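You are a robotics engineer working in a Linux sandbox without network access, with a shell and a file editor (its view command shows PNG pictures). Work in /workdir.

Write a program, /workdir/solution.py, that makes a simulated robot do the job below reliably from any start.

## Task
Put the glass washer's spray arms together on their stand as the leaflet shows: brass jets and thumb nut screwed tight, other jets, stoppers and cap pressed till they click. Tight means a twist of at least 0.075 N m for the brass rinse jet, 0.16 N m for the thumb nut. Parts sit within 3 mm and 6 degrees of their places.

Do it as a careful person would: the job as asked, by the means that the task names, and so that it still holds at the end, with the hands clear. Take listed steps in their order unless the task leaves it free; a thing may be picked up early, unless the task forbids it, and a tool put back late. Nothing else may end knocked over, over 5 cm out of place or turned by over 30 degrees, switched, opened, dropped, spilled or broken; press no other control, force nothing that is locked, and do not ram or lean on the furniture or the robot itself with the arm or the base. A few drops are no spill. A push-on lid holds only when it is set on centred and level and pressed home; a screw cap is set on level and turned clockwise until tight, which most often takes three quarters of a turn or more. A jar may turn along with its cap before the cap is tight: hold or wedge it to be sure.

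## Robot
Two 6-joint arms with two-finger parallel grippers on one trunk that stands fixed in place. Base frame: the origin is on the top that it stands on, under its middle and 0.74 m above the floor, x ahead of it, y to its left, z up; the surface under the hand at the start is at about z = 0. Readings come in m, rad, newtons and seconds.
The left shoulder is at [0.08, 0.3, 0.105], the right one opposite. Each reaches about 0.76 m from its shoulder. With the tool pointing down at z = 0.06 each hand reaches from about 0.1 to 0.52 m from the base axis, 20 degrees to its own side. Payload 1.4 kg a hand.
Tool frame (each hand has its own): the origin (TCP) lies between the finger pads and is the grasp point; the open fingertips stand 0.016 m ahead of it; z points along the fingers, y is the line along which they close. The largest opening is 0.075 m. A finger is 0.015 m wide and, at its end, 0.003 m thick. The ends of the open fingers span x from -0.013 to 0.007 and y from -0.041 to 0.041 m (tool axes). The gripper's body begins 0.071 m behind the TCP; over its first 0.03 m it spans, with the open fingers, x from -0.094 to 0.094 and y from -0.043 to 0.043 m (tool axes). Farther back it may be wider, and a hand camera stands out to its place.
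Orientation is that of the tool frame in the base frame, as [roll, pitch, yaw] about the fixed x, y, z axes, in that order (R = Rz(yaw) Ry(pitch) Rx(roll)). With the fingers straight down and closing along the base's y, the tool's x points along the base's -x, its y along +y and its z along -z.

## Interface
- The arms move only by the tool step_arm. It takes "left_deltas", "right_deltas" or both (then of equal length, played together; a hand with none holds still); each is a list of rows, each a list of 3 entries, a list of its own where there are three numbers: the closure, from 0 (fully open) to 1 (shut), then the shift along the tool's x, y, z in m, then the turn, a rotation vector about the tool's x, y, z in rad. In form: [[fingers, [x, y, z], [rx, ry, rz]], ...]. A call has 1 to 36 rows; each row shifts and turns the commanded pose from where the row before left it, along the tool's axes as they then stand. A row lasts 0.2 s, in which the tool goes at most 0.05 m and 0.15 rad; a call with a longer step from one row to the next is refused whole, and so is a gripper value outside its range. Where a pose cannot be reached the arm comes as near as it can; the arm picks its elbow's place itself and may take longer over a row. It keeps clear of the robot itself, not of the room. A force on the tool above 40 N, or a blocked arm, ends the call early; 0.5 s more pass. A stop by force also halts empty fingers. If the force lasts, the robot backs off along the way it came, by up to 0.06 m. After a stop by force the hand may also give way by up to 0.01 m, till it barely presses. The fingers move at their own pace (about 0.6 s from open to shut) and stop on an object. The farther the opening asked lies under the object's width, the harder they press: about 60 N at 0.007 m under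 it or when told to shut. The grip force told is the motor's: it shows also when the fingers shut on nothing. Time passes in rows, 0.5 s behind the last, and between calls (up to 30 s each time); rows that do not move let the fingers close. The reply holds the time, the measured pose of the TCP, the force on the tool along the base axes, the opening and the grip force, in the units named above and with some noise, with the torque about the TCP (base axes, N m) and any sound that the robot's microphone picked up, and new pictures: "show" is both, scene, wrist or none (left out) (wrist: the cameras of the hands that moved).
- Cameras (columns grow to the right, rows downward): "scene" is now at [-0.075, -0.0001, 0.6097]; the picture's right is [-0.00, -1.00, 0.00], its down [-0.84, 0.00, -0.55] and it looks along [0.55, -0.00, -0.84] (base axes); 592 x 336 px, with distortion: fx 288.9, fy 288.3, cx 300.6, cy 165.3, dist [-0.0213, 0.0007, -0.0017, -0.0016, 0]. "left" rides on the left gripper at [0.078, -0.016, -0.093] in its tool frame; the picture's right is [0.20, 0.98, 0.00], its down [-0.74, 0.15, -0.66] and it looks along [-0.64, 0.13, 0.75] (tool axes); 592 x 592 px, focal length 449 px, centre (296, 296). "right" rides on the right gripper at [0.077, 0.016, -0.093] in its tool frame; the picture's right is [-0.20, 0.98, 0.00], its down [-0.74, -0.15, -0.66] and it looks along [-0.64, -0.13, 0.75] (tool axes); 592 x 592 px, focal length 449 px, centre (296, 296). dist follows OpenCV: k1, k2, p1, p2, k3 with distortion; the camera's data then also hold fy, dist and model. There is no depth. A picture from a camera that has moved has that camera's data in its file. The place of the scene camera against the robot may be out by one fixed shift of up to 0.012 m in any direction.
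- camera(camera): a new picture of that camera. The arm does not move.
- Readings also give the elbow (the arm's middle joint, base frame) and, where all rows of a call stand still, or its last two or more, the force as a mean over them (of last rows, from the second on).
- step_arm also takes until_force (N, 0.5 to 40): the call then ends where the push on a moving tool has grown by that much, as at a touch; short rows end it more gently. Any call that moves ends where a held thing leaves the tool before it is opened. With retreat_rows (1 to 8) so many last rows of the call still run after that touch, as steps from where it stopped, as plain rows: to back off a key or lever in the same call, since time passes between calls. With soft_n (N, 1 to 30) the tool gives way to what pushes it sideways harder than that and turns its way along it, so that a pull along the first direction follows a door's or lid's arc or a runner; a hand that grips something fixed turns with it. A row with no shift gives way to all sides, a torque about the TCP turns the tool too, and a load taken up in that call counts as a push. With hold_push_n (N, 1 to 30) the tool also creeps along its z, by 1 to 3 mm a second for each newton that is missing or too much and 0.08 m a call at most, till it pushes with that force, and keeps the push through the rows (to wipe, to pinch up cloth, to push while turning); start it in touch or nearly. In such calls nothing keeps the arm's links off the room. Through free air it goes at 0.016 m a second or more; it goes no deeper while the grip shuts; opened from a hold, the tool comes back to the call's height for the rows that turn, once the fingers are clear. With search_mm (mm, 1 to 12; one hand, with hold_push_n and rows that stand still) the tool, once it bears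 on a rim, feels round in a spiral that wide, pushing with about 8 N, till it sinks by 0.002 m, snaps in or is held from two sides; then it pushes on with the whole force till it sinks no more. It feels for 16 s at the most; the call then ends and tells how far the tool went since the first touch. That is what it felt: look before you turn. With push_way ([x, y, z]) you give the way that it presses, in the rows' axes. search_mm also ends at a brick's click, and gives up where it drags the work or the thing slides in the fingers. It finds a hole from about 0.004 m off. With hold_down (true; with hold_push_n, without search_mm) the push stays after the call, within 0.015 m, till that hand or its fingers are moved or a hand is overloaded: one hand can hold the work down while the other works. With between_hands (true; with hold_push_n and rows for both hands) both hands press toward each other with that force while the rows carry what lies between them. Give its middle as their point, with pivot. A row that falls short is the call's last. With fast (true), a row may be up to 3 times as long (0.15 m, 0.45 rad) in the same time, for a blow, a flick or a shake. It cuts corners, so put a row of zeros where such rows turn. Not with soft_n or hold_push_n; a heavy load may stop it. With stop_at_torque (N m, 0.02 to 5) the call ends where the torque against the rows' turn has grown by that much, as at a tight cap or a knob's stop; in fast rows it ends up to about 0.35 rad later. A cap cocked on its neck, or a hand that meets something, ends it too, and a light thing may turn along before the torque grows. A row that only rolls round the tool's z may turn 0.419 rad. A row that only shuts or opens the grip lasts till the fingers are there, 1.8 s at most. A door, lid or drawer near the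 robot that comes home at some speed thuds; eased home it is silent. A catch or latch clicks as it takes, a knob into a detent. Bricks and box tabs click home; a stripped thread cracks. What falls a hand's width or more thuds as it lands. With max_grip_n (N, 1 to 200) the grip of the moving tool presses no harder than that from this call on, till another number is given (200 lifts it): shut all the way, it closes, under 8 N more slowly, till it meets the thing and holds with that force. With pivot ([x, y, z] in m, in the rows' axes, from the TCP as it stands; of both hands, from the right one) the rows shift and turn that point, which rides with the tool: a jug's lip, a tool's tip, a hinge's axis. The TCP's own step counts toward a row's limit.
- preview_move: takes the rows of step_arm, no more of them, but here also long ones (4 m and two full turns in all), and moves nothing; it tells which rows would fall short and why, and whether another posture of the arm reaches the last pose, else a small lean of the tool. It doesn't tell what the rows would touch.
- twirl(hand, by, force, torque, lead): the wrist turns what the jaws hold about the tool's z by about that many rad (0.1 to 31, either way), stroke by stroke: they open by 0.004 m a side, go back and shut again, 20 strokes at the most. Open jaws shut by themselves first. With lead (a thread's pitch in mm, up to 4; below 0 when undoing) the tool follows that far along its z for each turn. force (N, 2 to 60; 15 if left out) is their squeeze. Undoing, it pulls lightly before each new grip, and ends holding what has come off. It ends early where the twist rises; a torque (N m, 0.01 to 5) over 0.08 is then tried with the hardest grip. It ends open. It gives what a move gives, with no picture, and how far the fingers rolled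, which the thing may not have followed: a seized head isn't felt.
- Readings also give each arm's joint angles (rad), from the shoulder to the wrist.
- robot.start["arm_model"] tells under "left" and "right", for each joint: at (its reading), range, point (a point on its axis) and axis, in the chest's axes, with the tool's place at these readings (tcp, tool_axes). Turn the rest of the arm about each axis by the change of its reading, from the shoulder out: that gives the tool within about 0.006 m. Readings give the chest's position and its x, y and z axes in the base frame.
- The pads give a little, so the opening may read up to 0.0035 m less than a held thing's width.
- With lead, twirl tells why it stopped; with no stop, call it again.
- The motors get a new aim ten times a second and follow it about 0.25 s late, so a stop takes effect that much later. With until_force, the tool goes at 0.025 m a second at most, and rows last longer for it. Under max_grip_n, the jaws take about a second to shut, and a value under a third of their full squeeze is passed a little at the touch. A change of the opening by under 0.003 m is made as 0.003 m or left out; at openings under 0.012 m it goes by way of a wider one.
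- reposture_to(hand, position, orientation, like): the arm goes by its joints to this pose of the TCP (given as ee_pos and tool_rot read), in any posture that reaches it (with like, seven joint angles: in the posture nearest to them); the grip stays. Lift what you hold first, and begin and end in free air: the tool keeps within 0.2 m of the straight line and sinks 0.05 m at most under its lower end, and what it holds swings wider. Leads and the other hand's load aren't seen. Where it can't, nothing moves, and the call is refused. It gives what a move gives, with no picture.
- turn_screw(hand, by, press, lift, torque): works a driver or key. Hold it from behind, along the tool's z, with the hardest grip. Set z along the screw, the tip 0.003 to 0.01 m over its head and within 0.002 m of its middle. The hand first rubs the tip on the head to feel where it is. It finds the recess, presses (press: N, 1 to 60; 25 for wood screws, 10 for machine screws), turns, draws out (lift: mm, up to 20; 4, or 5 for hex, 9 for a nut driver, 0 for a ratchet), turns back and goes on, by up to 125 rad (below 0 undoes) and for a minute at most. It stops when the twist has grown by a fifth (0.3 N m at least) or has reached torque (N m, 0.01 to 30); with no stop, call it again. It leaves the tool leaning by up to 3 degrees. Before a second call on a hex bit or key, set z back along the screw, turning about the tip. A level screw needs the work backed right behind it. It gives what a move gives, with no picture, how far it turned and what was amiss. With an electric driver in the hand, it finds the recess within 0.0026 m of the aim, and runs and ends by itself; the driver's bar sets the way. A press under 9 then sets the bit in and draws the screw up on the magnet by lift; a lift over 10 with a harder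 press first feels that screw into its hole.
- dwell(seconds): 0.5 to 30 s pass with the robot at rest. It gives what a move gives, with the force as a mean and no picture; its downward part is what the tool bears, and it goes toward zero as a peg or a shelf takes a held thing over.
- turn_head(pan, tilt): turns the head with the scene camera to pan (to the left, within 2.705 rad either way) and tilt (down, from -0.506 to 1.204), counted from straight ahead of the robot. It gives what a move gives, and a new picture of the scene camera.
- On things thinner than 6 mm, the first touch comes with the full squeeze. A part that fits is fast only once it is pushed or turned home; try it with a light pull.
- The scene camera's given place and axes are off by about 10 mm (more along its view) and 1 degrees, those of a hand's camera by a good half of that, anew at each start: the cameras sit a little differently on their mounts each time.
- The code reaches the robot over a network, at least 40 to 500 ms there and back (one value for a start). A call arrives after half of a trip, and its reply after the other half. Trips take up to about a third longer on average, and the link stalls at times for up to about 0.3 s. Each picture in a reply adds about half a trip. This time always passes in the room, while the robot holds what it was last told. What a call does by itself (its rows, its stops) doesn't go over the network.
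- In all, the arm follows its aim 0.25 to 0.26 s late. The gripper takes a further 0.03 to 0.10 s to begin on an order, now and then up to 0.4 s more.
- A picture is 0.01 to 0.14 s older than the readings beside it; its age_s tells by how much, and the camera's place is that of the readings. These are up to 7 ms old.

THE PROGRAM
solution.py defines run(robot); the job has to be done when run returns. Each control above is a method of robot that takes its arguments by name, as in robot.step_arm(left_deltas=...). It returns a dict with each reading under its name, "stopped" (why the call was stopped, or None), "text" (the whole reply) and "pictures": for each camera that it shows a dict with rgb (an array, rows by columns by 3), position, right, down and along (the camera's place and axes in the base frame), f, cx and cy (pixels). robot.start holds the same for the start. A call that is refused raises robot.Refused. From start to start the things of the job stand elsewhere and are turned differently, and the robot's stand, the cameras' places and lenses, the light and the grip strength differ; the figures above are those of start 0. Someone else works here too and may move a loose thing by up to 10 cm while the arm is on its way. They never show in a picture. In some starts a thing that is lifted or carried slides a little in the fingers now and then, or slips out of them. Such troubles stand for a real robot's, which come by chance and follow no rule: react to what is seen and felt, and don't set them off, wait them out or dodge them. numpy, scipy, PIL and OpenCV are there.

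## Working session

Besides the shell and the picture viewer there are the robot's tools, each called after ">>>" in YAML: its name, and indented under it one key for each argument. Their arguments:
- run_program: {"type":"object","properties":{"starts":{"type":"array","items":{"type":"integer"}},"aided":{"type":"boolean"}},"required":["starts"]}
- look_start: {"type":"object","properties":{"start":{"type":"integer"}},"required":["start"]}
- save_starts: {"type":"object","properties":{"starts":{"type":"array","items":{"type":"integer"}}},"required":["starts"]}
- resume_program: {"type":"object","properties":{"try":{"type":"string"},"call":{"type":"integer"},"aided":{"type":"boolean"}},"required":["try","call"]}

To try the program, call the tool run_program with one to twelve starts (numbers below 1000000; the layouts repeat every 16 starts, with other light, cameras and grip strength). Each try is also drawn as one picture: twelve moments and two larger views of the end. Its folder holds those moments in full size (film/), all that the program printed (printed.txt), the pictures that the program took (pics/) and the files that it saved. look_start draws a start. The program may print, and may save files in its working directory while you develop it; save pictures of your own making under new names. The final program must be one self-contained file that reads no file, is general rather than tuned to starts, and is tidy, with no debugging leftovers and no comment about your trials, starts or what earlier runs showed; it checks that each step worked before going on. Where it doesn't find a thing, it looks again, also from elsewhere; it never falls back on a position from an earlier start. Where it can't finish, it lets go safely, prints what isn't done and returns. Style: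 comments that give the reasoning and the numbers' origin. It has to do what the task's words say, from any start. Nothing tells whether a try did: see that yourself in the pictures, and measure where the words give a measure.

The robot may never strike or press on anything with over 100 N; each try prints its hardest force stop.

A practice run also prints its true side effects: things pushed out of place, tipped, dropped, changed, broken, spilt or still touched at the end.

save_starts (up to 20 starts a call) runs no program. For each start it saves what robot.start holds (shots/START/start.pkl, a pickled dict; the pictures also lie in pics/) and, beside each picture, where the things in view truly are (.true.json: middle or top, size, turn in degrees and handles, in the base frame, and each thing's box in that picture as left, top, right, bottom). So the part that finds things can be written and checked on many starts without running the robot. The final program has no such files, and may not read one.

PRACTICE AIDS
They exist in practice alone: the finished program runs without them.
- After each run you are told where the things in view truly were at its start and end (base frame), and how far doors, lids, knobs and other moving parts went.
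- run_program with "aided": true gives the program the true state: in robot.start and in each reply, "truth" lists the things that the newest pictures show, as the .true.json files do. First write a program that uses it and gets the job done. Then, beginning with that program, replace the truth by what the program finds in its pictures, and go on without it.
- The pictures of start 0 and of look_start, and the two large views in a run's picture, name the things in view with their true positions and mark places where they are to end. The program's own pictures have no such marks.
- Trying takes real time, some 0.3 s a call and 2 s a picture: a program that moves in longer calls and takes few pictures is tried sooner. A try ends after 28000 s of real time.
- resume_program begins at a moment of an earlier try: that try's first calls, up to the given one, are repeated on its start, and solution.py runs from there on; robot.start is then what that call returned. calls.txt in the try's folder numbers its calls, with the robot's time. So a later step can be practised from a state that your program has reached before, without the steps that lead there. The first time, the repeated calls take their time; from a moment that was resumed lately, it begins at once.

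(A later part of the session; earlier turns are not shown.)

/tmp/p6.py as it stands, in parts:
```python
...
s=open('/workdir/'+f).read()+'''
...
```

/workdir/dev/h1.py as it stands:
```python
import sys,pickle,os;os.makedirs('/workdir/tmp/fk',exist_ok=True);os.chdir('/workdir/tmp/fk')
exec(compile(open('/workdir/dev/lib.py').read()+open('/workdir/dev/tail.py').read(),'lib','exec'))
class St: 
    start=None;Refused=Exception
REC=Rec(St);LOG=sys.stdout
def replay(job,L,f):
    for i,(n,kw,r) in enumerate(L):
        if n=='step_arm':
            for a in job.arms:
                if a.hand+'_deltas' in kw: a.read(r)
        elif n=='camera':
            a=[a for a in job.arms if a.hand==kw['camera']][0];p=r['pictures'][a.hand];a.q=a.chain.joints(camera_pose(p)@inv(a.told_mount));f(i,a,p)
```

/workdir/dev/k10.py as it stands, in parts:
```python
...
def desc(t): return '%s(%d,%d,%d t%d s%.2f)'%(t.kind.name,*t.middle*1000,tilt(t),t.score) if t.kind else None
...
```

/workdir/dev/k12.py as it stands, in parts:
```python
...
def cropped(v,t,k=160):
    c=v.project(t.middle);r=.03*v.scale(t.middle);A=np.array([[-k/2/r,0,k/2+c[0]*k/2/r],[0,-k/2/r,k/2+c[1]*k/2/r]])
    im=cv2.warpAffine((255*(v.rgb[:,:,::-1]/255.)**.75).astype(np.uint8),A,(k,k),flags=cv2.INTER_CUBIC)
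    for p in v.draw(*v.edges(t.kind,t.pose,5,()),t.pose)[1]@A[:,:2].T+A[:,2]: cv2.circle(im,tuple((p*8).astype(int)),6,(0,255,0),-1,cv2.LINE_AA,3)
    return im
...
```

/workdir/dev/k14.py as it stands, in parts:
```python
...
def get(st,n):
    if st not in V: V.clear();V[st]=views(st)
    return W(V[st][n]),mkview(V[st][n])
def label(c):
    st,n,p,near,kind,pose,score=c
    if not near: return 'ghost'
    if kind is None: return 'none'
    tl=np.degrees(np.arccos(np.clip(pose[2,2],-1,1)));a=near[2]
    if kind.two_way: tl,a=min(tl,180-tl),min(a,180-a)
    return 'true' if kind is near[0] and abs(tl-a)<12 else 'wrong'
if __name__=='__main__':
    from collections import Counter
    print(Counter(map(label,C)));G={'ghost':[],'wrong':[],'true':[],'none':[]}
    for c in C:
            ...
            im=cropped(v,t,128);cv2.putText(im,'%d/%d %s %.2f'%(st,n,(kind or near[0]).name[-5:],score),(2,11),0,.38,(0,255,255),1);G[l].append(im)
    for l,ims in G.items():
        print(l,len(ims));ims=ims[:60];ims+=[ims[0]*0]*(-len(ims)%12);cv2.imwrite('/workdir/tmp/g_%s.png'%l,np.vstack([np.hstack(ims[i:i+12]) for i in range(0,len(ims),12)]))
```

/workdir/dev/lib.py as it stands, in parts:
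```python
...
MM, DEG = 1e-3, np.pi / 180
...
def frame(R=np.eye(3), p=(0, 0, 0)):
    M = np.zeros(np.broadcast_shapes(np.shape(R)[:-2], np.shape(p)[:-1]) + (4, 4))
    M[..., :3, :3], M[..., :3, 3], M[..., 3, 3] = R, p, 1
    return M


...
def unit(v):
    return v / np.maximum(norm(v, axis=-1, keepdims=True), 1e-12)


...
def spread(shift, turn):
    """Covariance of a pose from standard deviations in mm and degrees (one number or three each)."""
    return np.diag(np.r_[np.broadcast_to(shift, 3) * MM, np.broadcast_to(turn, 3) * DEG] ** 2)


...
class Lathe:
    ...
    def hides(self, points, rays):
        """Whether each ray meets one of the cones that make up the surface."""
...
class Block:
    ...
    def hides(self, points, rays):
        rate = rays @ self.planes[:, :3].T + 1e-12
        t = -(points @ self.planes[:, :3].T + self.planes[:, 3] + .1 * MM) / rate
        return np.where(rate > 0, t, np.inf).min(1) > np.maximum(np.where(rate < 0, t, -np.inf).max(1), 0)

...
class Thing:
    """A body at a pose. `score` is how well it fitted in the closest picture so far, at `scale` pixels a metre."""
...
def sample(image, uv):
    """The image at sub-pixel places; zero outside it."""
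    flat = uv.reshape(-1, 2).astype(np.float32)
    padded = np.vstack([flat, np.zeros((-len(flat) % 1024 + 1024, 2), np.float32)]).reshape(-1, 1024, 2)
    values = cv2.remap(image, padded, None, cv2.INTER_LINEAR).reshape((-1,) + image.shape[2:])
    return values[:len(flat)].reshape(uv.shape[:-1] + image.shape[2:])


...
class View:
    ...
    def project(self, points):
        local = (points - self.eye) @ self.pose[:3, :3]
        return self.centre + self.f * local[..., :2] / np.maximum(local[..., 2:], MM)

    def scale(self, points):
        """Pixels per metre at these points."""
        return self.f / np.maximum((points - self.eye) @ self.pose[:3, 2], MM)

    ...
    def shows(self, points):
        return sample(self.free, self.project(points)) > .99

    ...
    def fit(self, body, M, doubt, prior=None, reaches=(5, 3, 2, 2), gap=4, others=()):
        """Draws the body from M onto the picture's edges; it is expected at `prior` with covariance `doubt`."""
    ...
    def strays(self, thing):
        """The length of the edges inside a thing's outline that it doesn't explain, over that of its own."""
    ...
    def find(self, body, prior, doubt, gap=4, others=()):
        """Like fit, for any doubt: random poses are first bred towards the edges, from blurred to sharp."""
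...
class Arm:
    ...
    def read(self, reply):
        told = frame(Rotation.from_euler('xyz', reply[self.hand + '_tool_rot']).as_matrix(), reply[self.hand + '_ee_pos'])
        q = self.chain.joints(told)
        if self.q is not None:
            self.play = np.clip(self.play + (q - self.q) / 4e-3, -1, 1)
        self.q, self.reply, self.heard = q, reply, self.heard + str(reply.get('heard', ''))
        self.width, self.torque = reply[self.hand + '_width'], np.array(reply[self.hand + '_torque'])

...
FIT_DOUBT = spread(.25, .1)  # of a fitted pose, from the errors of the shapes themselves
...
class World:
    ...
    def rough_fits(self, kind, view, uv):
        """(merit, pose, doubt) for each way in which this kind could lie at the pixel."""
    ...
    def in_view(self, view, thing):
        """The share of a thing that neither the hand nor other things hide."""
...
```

View /workdir/tmp/m1.png

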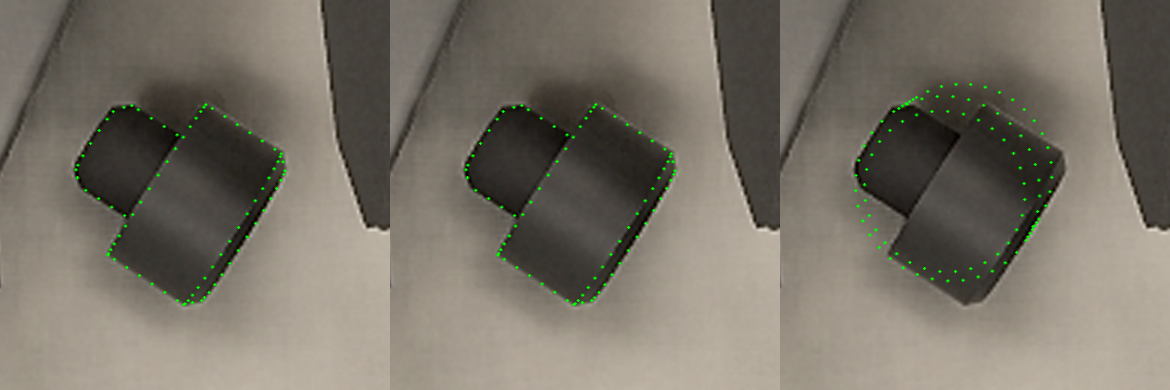

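View /workdir/tmp/m2.png

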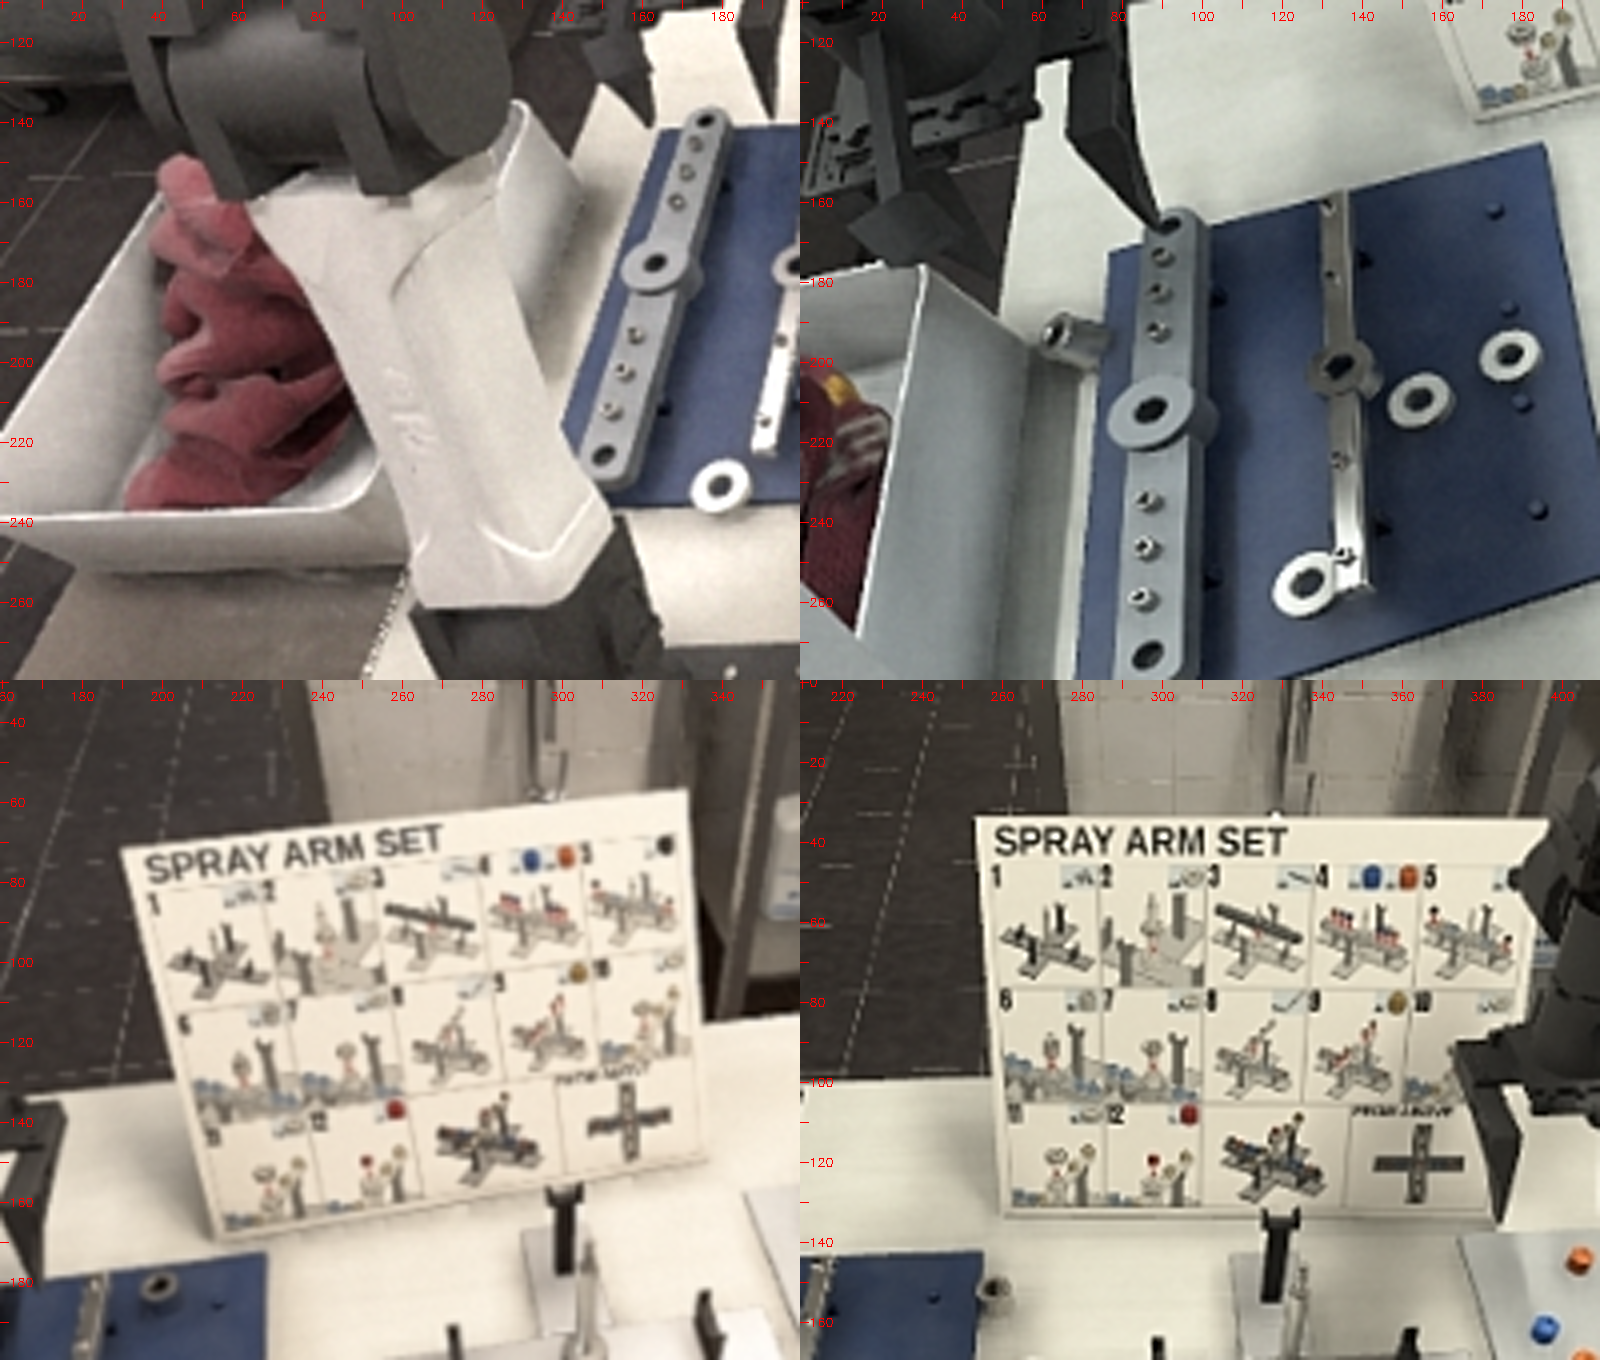

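```bash
cd /workdir/dev; sed -i "1s/.*/__name__='lib';exec(open('\/workdir\/dev\/k12.py').read())/; s/^if __name__=='__main__':/if 1:/" k14.py; sed -i 's/^exec(open(.\/workdir\/dev\/k11.py.).read().split("if __name__")\[0\])/exec(open("\/workdir\/dev\/k11.py").read().split("if __na"+"me__")[0])/' k12.py; python3 k14.py && cd ../tmp && python3 -c "
import cv2,numpy as np
cv2.imwrite('m1.png',np.vstack([cv2.imread('g_%s.png'%l) for l in ('ghost','wrong')]));cv2.imwrite('m2.png',np.vstack([cv2.imread('g_%s.png'%l) for l in ('true','none')]))"
```

```text
Counter({'true': 142, 'ghost': 108, 'none': 59, 'wrong': 8})Traceback (most recent call last):
  File "/workdir/dev/k14.py", line 19, in <module>
    w,v=get(st,n);t=Thing(kind,pose) if kind else Thing(near[0],frame(p=p+[0,0,1]))
        ~~~^^^^^^
  File "/workdir/dev/k14.py", line 4, in get
    if st not in V: V.clear();V[st]=views(st)
                                    ~~~~~^^^^
  File "<string>", line 10, in views
  File "lib", line 2021, in persistent_load
KeyError: 'STAND'
```

```bash
cd /workdir/dev; sed -i "s/G={'ghost'/GG={'ghost'/; s/;G\[l\]/;GG[l]/; s/in G.items/in GG.items/" k14.py; python3 k14.py && cd ../tmp && python3 -c "
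import cv2,numpy as np
cv2.imwrite('m1.png',np.vstack([cv2.imread('g_%s.png'%l) for l in ('ghost','wrong')]));cv2.imwrite('m2.png',np.vstack([cv2.imread('g_%s.png'%l) for l in ('true','none')]))"
```

```text
Counter({'true': 142, 'ghost': 108, 'none': 59, 'wrong': 8})
ghost 44
wrong 3
true 34
none 53
```

View /workdir/tmp/m1.png

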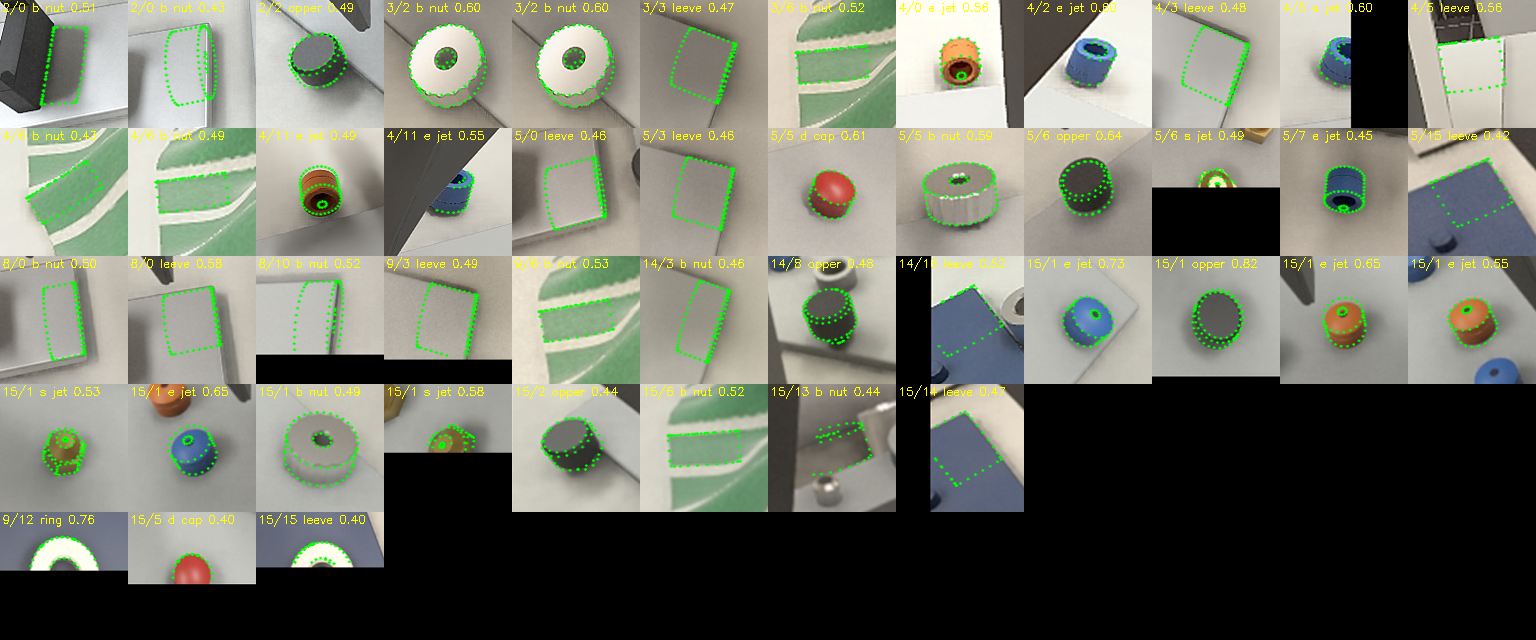

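View /workdir/tmp/m2.png

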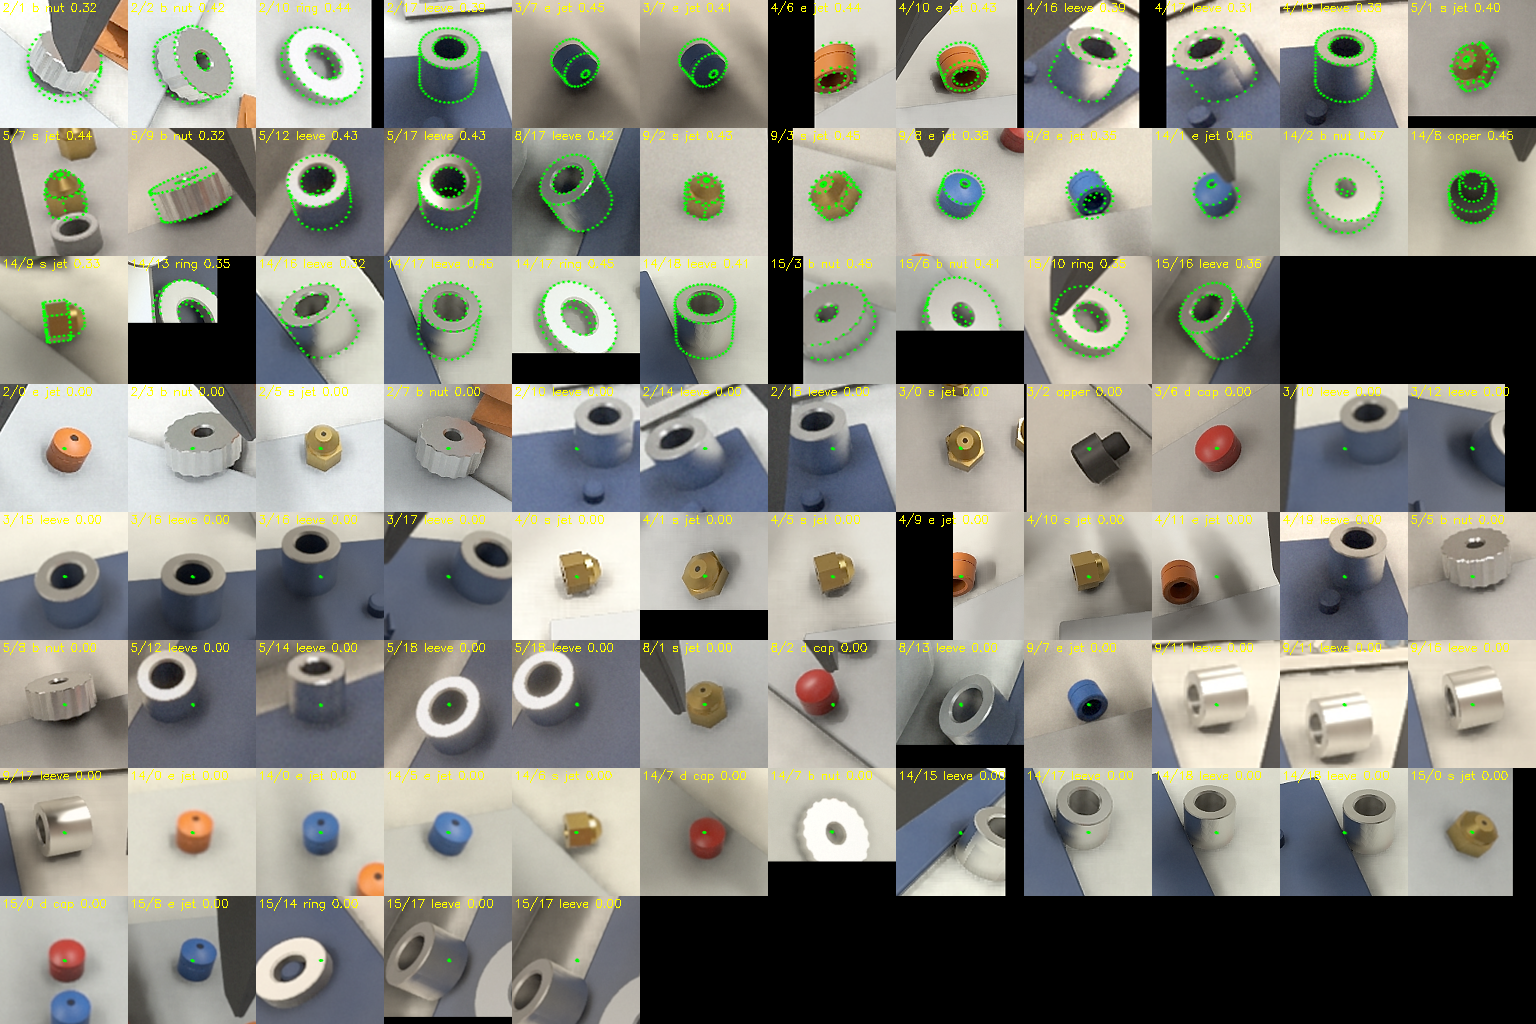

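```bash
cd /workdir/dev; cat > k15.py <<'E'
exec(open('/workdir/dev/k14.py').read().split('if 1:')[0])
def colour(v,t):
    dots=t.dots;dots=dots[v.shows(dots)&~t.hides(dots+unit(v.eye-dots)*MM,v.eye)]
    if len(dots)<10: return np.zeros(3)
    inner=np.argsort(norm(v.project(dots)-v.project(t.middle),axis=1))[:len(dots)*2//3]
    return np.median(sample(v.colours,v.project(dots[inner])),0)
ims=[];last=None;out=[]
for c in C:
    st,n,p,near,kind,pose,score=c
    if label(c)!='none' or (st,n,near[0])==last: continue
    last=st,n,near[0];w,v=get(st,n);kind=near[0]
    if w.in_view(v,Thing(kind,frame(p=p*[1,1,0])))<.8: continue
    uv=v.project(p);unsure=w.cover*np.outer(*[[0,0,1,1,1,0]]*2)+FIT_DOUBT
    hue=np.median(sample(v.colours,uv+np.mgrid[-2:3,-2:3].T*2.5*MM*v.scale(p)),(0,1))[:2]
    R=sorted(w.rough_fits(kind,v,uv),key=lambda e:-e[0])
    F=[(v.find(kind,M,d+unsure+spread((0,0,3),0),3),m,i) for i,(m,M,d) in enumerate(R[:16])];fit,m,i=max(F,key=lambda e:e[0].score);t=Thing(kind,fit.pose);col=colour(v,t)
    print('%d/%d'%(st,n),desc(t),'true t%d z%d'%(near[2],near[1][2]*1000),'sc %d'%v.scale(p),'seedhue %.2f'%(norm(hue-kind.hue)-kind.hue_range),'rough %.2f #%d'%(m,i),'fit %.2f %.2f strays %.2f hue %.2f shade %.1f'%(fit.score,fit.all_round,v.strays(t),norm(col[:2]-kind.hue)-kind.hue_range,col[2]),'zsd %.1f'%(1000*unsure[2,2]**.5),'off %d'%(1000*norm(v.project(t.middle)-uv)/v.scale(p)))
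    im=cropped(v,t,192);cv2.putText(im,'%d/%d'%(st,n),(2,11),0,.38,(0,255,255),1);ims.append(im)
ims+=[ims[0]*0]*(-len(ims)%8);cv2.imwrite('/workdir/tmp/m1.png',np.vstack([np.hstack(ims[i:i+8]) for i in range(0,len(ims),8)]))
E
python3 k15.py
```

```text
2/0 orange jet(361,-416,17 t11 s0.00) true t0 z17 sc 1771 seedhue -0.14 rough 0.46 #11 fit 0.52 0.39 strays 0.34 hue -0.15 shade -0.7 zsd 0.7 off 0
2/3 thumb nut(291,-541,10 t25 s0.00) true t24 z13 sc 1921 seedhue -0.62 rough 0.28 #11 fit 0.69 0.57 strays 0.05 hue -0.62 shade -0.5 zsd 2.9 off 5
2/5 brass jet(464,-330,9 t3 s0.00) true t0 z17 sc 2135 seedhue -0.20 rough 0.38 #14 fit 0.67 0.60 strays 0.07 hue -0.20 shade -0.6 zsd 2.3 off 2
2/7 thumb nut(291,-544,6 t25 s0.00) true t24 z13 sc 2756 seedhue -0.61 rough 0.31 #9 fit 0.62 0.54 strays 0.08 hue -0.61 shade -0.6 zsd 2.0 off 1
2/10 sleeve(442,149,27 t6 s0.00) true t0 z19 sc 1385 seedhue -0.31 rough 0.15 #4 fit 0.47 0.42 strays 0.25 hue -0.45 shade -1.1 zsd 1.0 off 13
2/14 sleeve(444,152,18 t0 s0.00) true t0 z19 sc 1397 seedhue -0.62 rough 0.42 #0 fit 0.54 0.43 strays 0.36 hue -0.52 shade -1.1 zsd 0.7 off 8
2/16 sleeve(445,153,19 t0 s0.00) true t0 z19 sc 1963 seedhue -0.43 rough 0.20 #5 fit 0.60 0.48 strays 0.46 hue -0.45 shade -1.4 zsd 0.6 off 7
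3/0 brass jet(292,-308,13 t0 s0.00) true t0 z17 sc 2298 seedhue -0.13 rough 0.50 #1 fit 0.61 0.57 strays 0.05 hue -0.18 shade -0.8 zsd 0.7 off 2
3/2 stopper(155,-335,8 t89 s0.00) true t90 z11 sc 1877 seedhue -0.26 rough 0.48 #3 fit 0.57 0.53 strays 0.24 hue -0.24 shade -1.4 zsd 1.3 off 7
3/6 red cap(446,-413,5 t0 s0.00) true t0 z16 sc 2368 seedhue -0.24 rough 0.74 #2 fit 0.75 0.66 strays 0.39 hue -0.12 shade -1.6 zsd 2.7 off 1
3/10 sleeve(431,185,30 t3 s0.00) true t0 z19 sc 1437 seedhue -0.28 rough 0.09 #8 fit 0.44 0.21 strays 0.19 hue -0.32 shade -1.3 zsd 1.1 off 14
3/12 sleeve(443,195,23 t29 s0.00) true t0 z19 sc 2267 seedhue -0.24 rough 0.25 #8 fit 0.28 0.13 strays 1.04 hue -0.33 shade -1.5 zsd 0.9 off 8
3/15 sleeve(449,186,17 t0 s0.00) true t0 z19 sc 1792 seedhue -0.32 rough 0.44 #1 fit 0.66 0.50 strays 0.17 hue -0.31 shade -1.4 zsd 0.7 off 6
3/16 sleeve(450,186,17 t0 s0.00) true t0 z19 sc 2294 seedhue -0.24 rough 0.28 #9 fit 0.62 0.47 strays 0.21 hue -0.25 shade -1.5 zsd 0.6 off 6
3/17 sleeve(440,192,29 t3 s0.00) true t0 z19 sc 1699 seedhue -0.28 rough 0.16 #8 fit 0.50 0.36 strays 0.30 hue -0.31 shade -1.4 zsd 0.7 off 16
4/0 brass jet(511,-285,8 t89 s0.00) true t90 z9 sc 1325 seedhue -0.15 rough 0.39 #2 fit 0.52 0.42 strays 0.03 hue -0.03 shade -0.7 zsd 0.9 off 3
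4/1 brass jet(296,-340,14 t0 s0.00) true t0 z17 sc 2357 seedhue -0.14 rough 0.49 #3 fit 0.65 0.57 strays 0.07 hue -0.27 shade -0.9 zsd 1.5 off 1
4/5 brass jet(515,-289,7 t89 s0.00) true t90 z9 sc 1800 seedhue -0.16 rough 0.33 #5 fit 0.49 0.39 strays 0.06 hue -0.04 shade -0.8 zsd 2.1 off 3
4/9 orange jet(499,-375,7 t90 s0.00) true t90 z9 sc 3676 seedhue -0.20 rough 0.59 #6 fit 0.72 0.67 strays 1.24 hue -0.12 shade -1.3 zsd 1.2 off 3
4/10 brass jet(517,-290,7 t90 s0.00) true t90 z9 sc 2871 seedhue -0.09 rough 0.37 #3 fit 0.63 0.60 strays 0.08 hue -0.21 shade -0.9 zsd 1.6 off 3
4/11 orange jet(484,-386,16 t89 s0.00) true t90 z9 sc 2728 seedhue 0.47 rough 0.29 #9 fit 0.21 0.12 strays 0.11 hue 0.48 shade -0.5 zsd 1.1 off 1
4/19 sleeve(420,155,27 t4 s0.00) true t0 z19 sc 2462 seedhue -0.25 rough 0.18 #12 fit 0.46 0.31 strays 0.53 hue -0.36 shade -1.4 zsd 0.6 off 10
5/5 thumb nut(483,-337,18 t26 s0.00) true t26 z14 sc 1865 seedhue -0.65 rough 0.20 #11 fit 0.66 0.53 strays 0.05 hue -0.60 shade -0.4 zsd 3.2 off 10
5/8 thumb nut(482,-339,13 t24 s0.00) true t26 z14 sc 2453 seedhue -0.60 rough 0.32 #3 fit 0.65 0.50 strays 0.16 hue -0.60 shade -0.3 zsd 2.6 off 5
5/12 sleeve(330,362,21 t0 s0.00) true t0 z19 sc 1885 seedhue -0.33 rough 0.12 #10 fit 0.56 0.42 strays 0.24 hue -0.50 shade -1.3 zsd 1.0 off 14
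5/14 sleeve(328,360,22 t0 s0.00) true t0 z19 sc 1195 seedhue -0.31 rough 0.22 #9 fit 0.58 0.46 strays 0.18 hue -0.49 shade -1.1 zsd 0.9 off 8
5/18 sleeve(329,368,17 t0 s0.00) true t0 z19 sc 2059 seedhue -0.61 rough 0.63 #3 fit 0.57 0.44 strays 0.39 hue -0.54 shade -1.0 zsd 0.6 off 4
8/1 brass jet(347,-411,17 t0 s0.00) true t0 z17 sc 1725 seedhue -0.16 rough 0.36 #2 fit 0.53 0.45 strays 0.07 hue -0.25 shade -0.8 zsd 0.5 off 1
8/2 red cap(185,-373,13 t0 s0.00) true t0 z16 sc 1804 seedhue 0.39 rough 0.53 #1 fit 0.77 0.70 strays 0.44 hue -0.24 shade -1.6 zsd 0.5 off 10
8/13 sleeve(409,345,15 t26 s0.00) true t28 z16 sc 2362 seedhue -0.61 rough 0.33 #1 fit 0.69 0.64 strays 0.46 hue -0.60 shade -1.3 zsd 2.5 off 8
9/7 blue jet(511,-296,3 t89 s0.00) true t90 z9 sc 2737 seedhue -0.21 rough 0.79 #0 fit 0.66 0.59 strays 0.25 hue -0.19 shade -1.0 zsd 2.2 off 3
9/11 sleeve(460,116,15 t89 s0.00) true t90 z13 sc 1347 seedhue -0.62 rough 0.22 #10 fit 0.42 0.31 strays 0.29 hue -0.63 shade -0.4 zsd 0.8 off 4
9/16 sleeve(457,120,11 t90 s0.00) true t90 z13 sc 1652 seedhue -0.61 rough 0.28 #7 fit 0.50 0.41 strays 0.33 hue -0.62 shade -0.4 zsd 0.8 off 4
9/17 sleeve(459,120,10 t90 s0.00) true t90 z13 sc 2437 seedhue -0.61 rough 0.32 #6 fit 0.42 0.35 strays 0.50 hue -0.61 shade -0.6 zsd 0.9 off 4
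14/0 orange jet(406,-350,18 t11 s0.00) true t0 z17 sc 1489 seedhue -0.22 rough 0.50 #9 fit 0.44 0.37 strays 0.28 hue -0.21 shade -0.6 zsd 1.5 off 1
14/0 blue jet(348,-307,14 t0 s0.00) true t0 z17 sc 1741 seedhue -0.27 rough 0.67 #0 fit 0.48 0.45 strays 0.20 hue -0.19 shade -0.8 zsd 1.5 off 1
14/5 blue jet(445,-410,17 t9 s0.00) true t0 z17 sc 1880 seedhue -0.27 rough 0.45 #13 fit 0.49 0.35 strays 0.41 hue -0.27 shade -0.7 zsd 3.6 off 0
14/6 brass jet(392,-538,19 t16 s0.00) true t90 z9 sc 1839 seedhue -0.18 rough 0.38 #4 fit 0.35 0.30 strays 0.14 hue -0.09 shade -0.6 zsd 4.0 off 2
14/7 red cap(318,-507,18 t27 s0.00) true t0 z16 sc 2478 seedhue -0.13 rough 0.91 #0 fit 0.60 0.35 strays 0.42 hue -0.10 shade -1.7 zsd 3.4 off 2
14/7 thumb nut(230,-476,19 t17 s0.00) true t0 z15 sc 3344 seedhue -0.61 rough 0.54 #4 fit 0.41 0.36 strays 0.43 hue -0.54 shade 0.2 zsd 3.4 off 4
14/15 sleeve(412,83,18 t0 s0.00) true t0 z11 sc 1589 seedhue -0.31 rough 0.13 #8 fit 0.50 0.45 strays 0.51 hue -0.63 shade -0.5 zsd 0.8 off 17
14/17 sleeve(414,78,10 t3 s0.00) true t0 z11 sc 2011 seedhue -0.63 rough 0.22 #13 fit 0.64 0.56 strays 0.31 hue -0.63 shade -0.8 zsd 2.1 off 9
14/18 sleeve(403,79,17 t8 s0.00) true t0 z11 sc 2868 seedhue -0.61 rough 0.21 #6 fit 0.40 0.29 strays 0.44 hue -0.60 shade -0.6 zsd 1.3 off 7
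14/18 sleeve(404,83,17 t0 s0.00) true t0 z11 sc 2834 seedhue -0.30 rough 0.08 #14 fit 0.30 0.21 strays 0.60 hue -0.61 shade -0.6 zsd 1.3 off 10
15/0 brass jet(279,-442,15 t0 s0.00) true t0 z17 sc 1975 seedhue -0.19 rough 0.45 #1 fit 0.53 0.50 strays 0.16 hue -0.26 shade -0.8 zsd 0.9 off 1
15/0 red cap(388,-313,15 t0 s0.00) true t0 z16 sc 1632 seedhue -0.19 rough 0.73 #0 fit 0.53 0.48 strays 0.35 hue -0.04 shade -1.1 zsd 0.9 off 2
15/8 blue jet(433,-369,18 t9 s0.00) true t0 z17 sc 2136 seedhue -0.27 rough 0.39 #13 fit 0.44 0.33 strays 0.42 hue -0.27 shade -0.8 zsd 1.7 off 1
15/14 ring(343,162,13 t1 s0.00) true t0 z13 sc 1847 seedhue -0.27 rough 0.18 #11 fit 0.76 0.72 strays 0.21 hue -0.27 shade -0.0 zsd 0.8 off 14
15/17 sleeve(324,397,14 t27 s0.00) true t29 z16 sc 2244 seedhue -0.51 rough 0.28 #13 fit 0.69 0.64 strays 0.44 hue -0.63 shade -0.8 zsd 0.7 off 9
```

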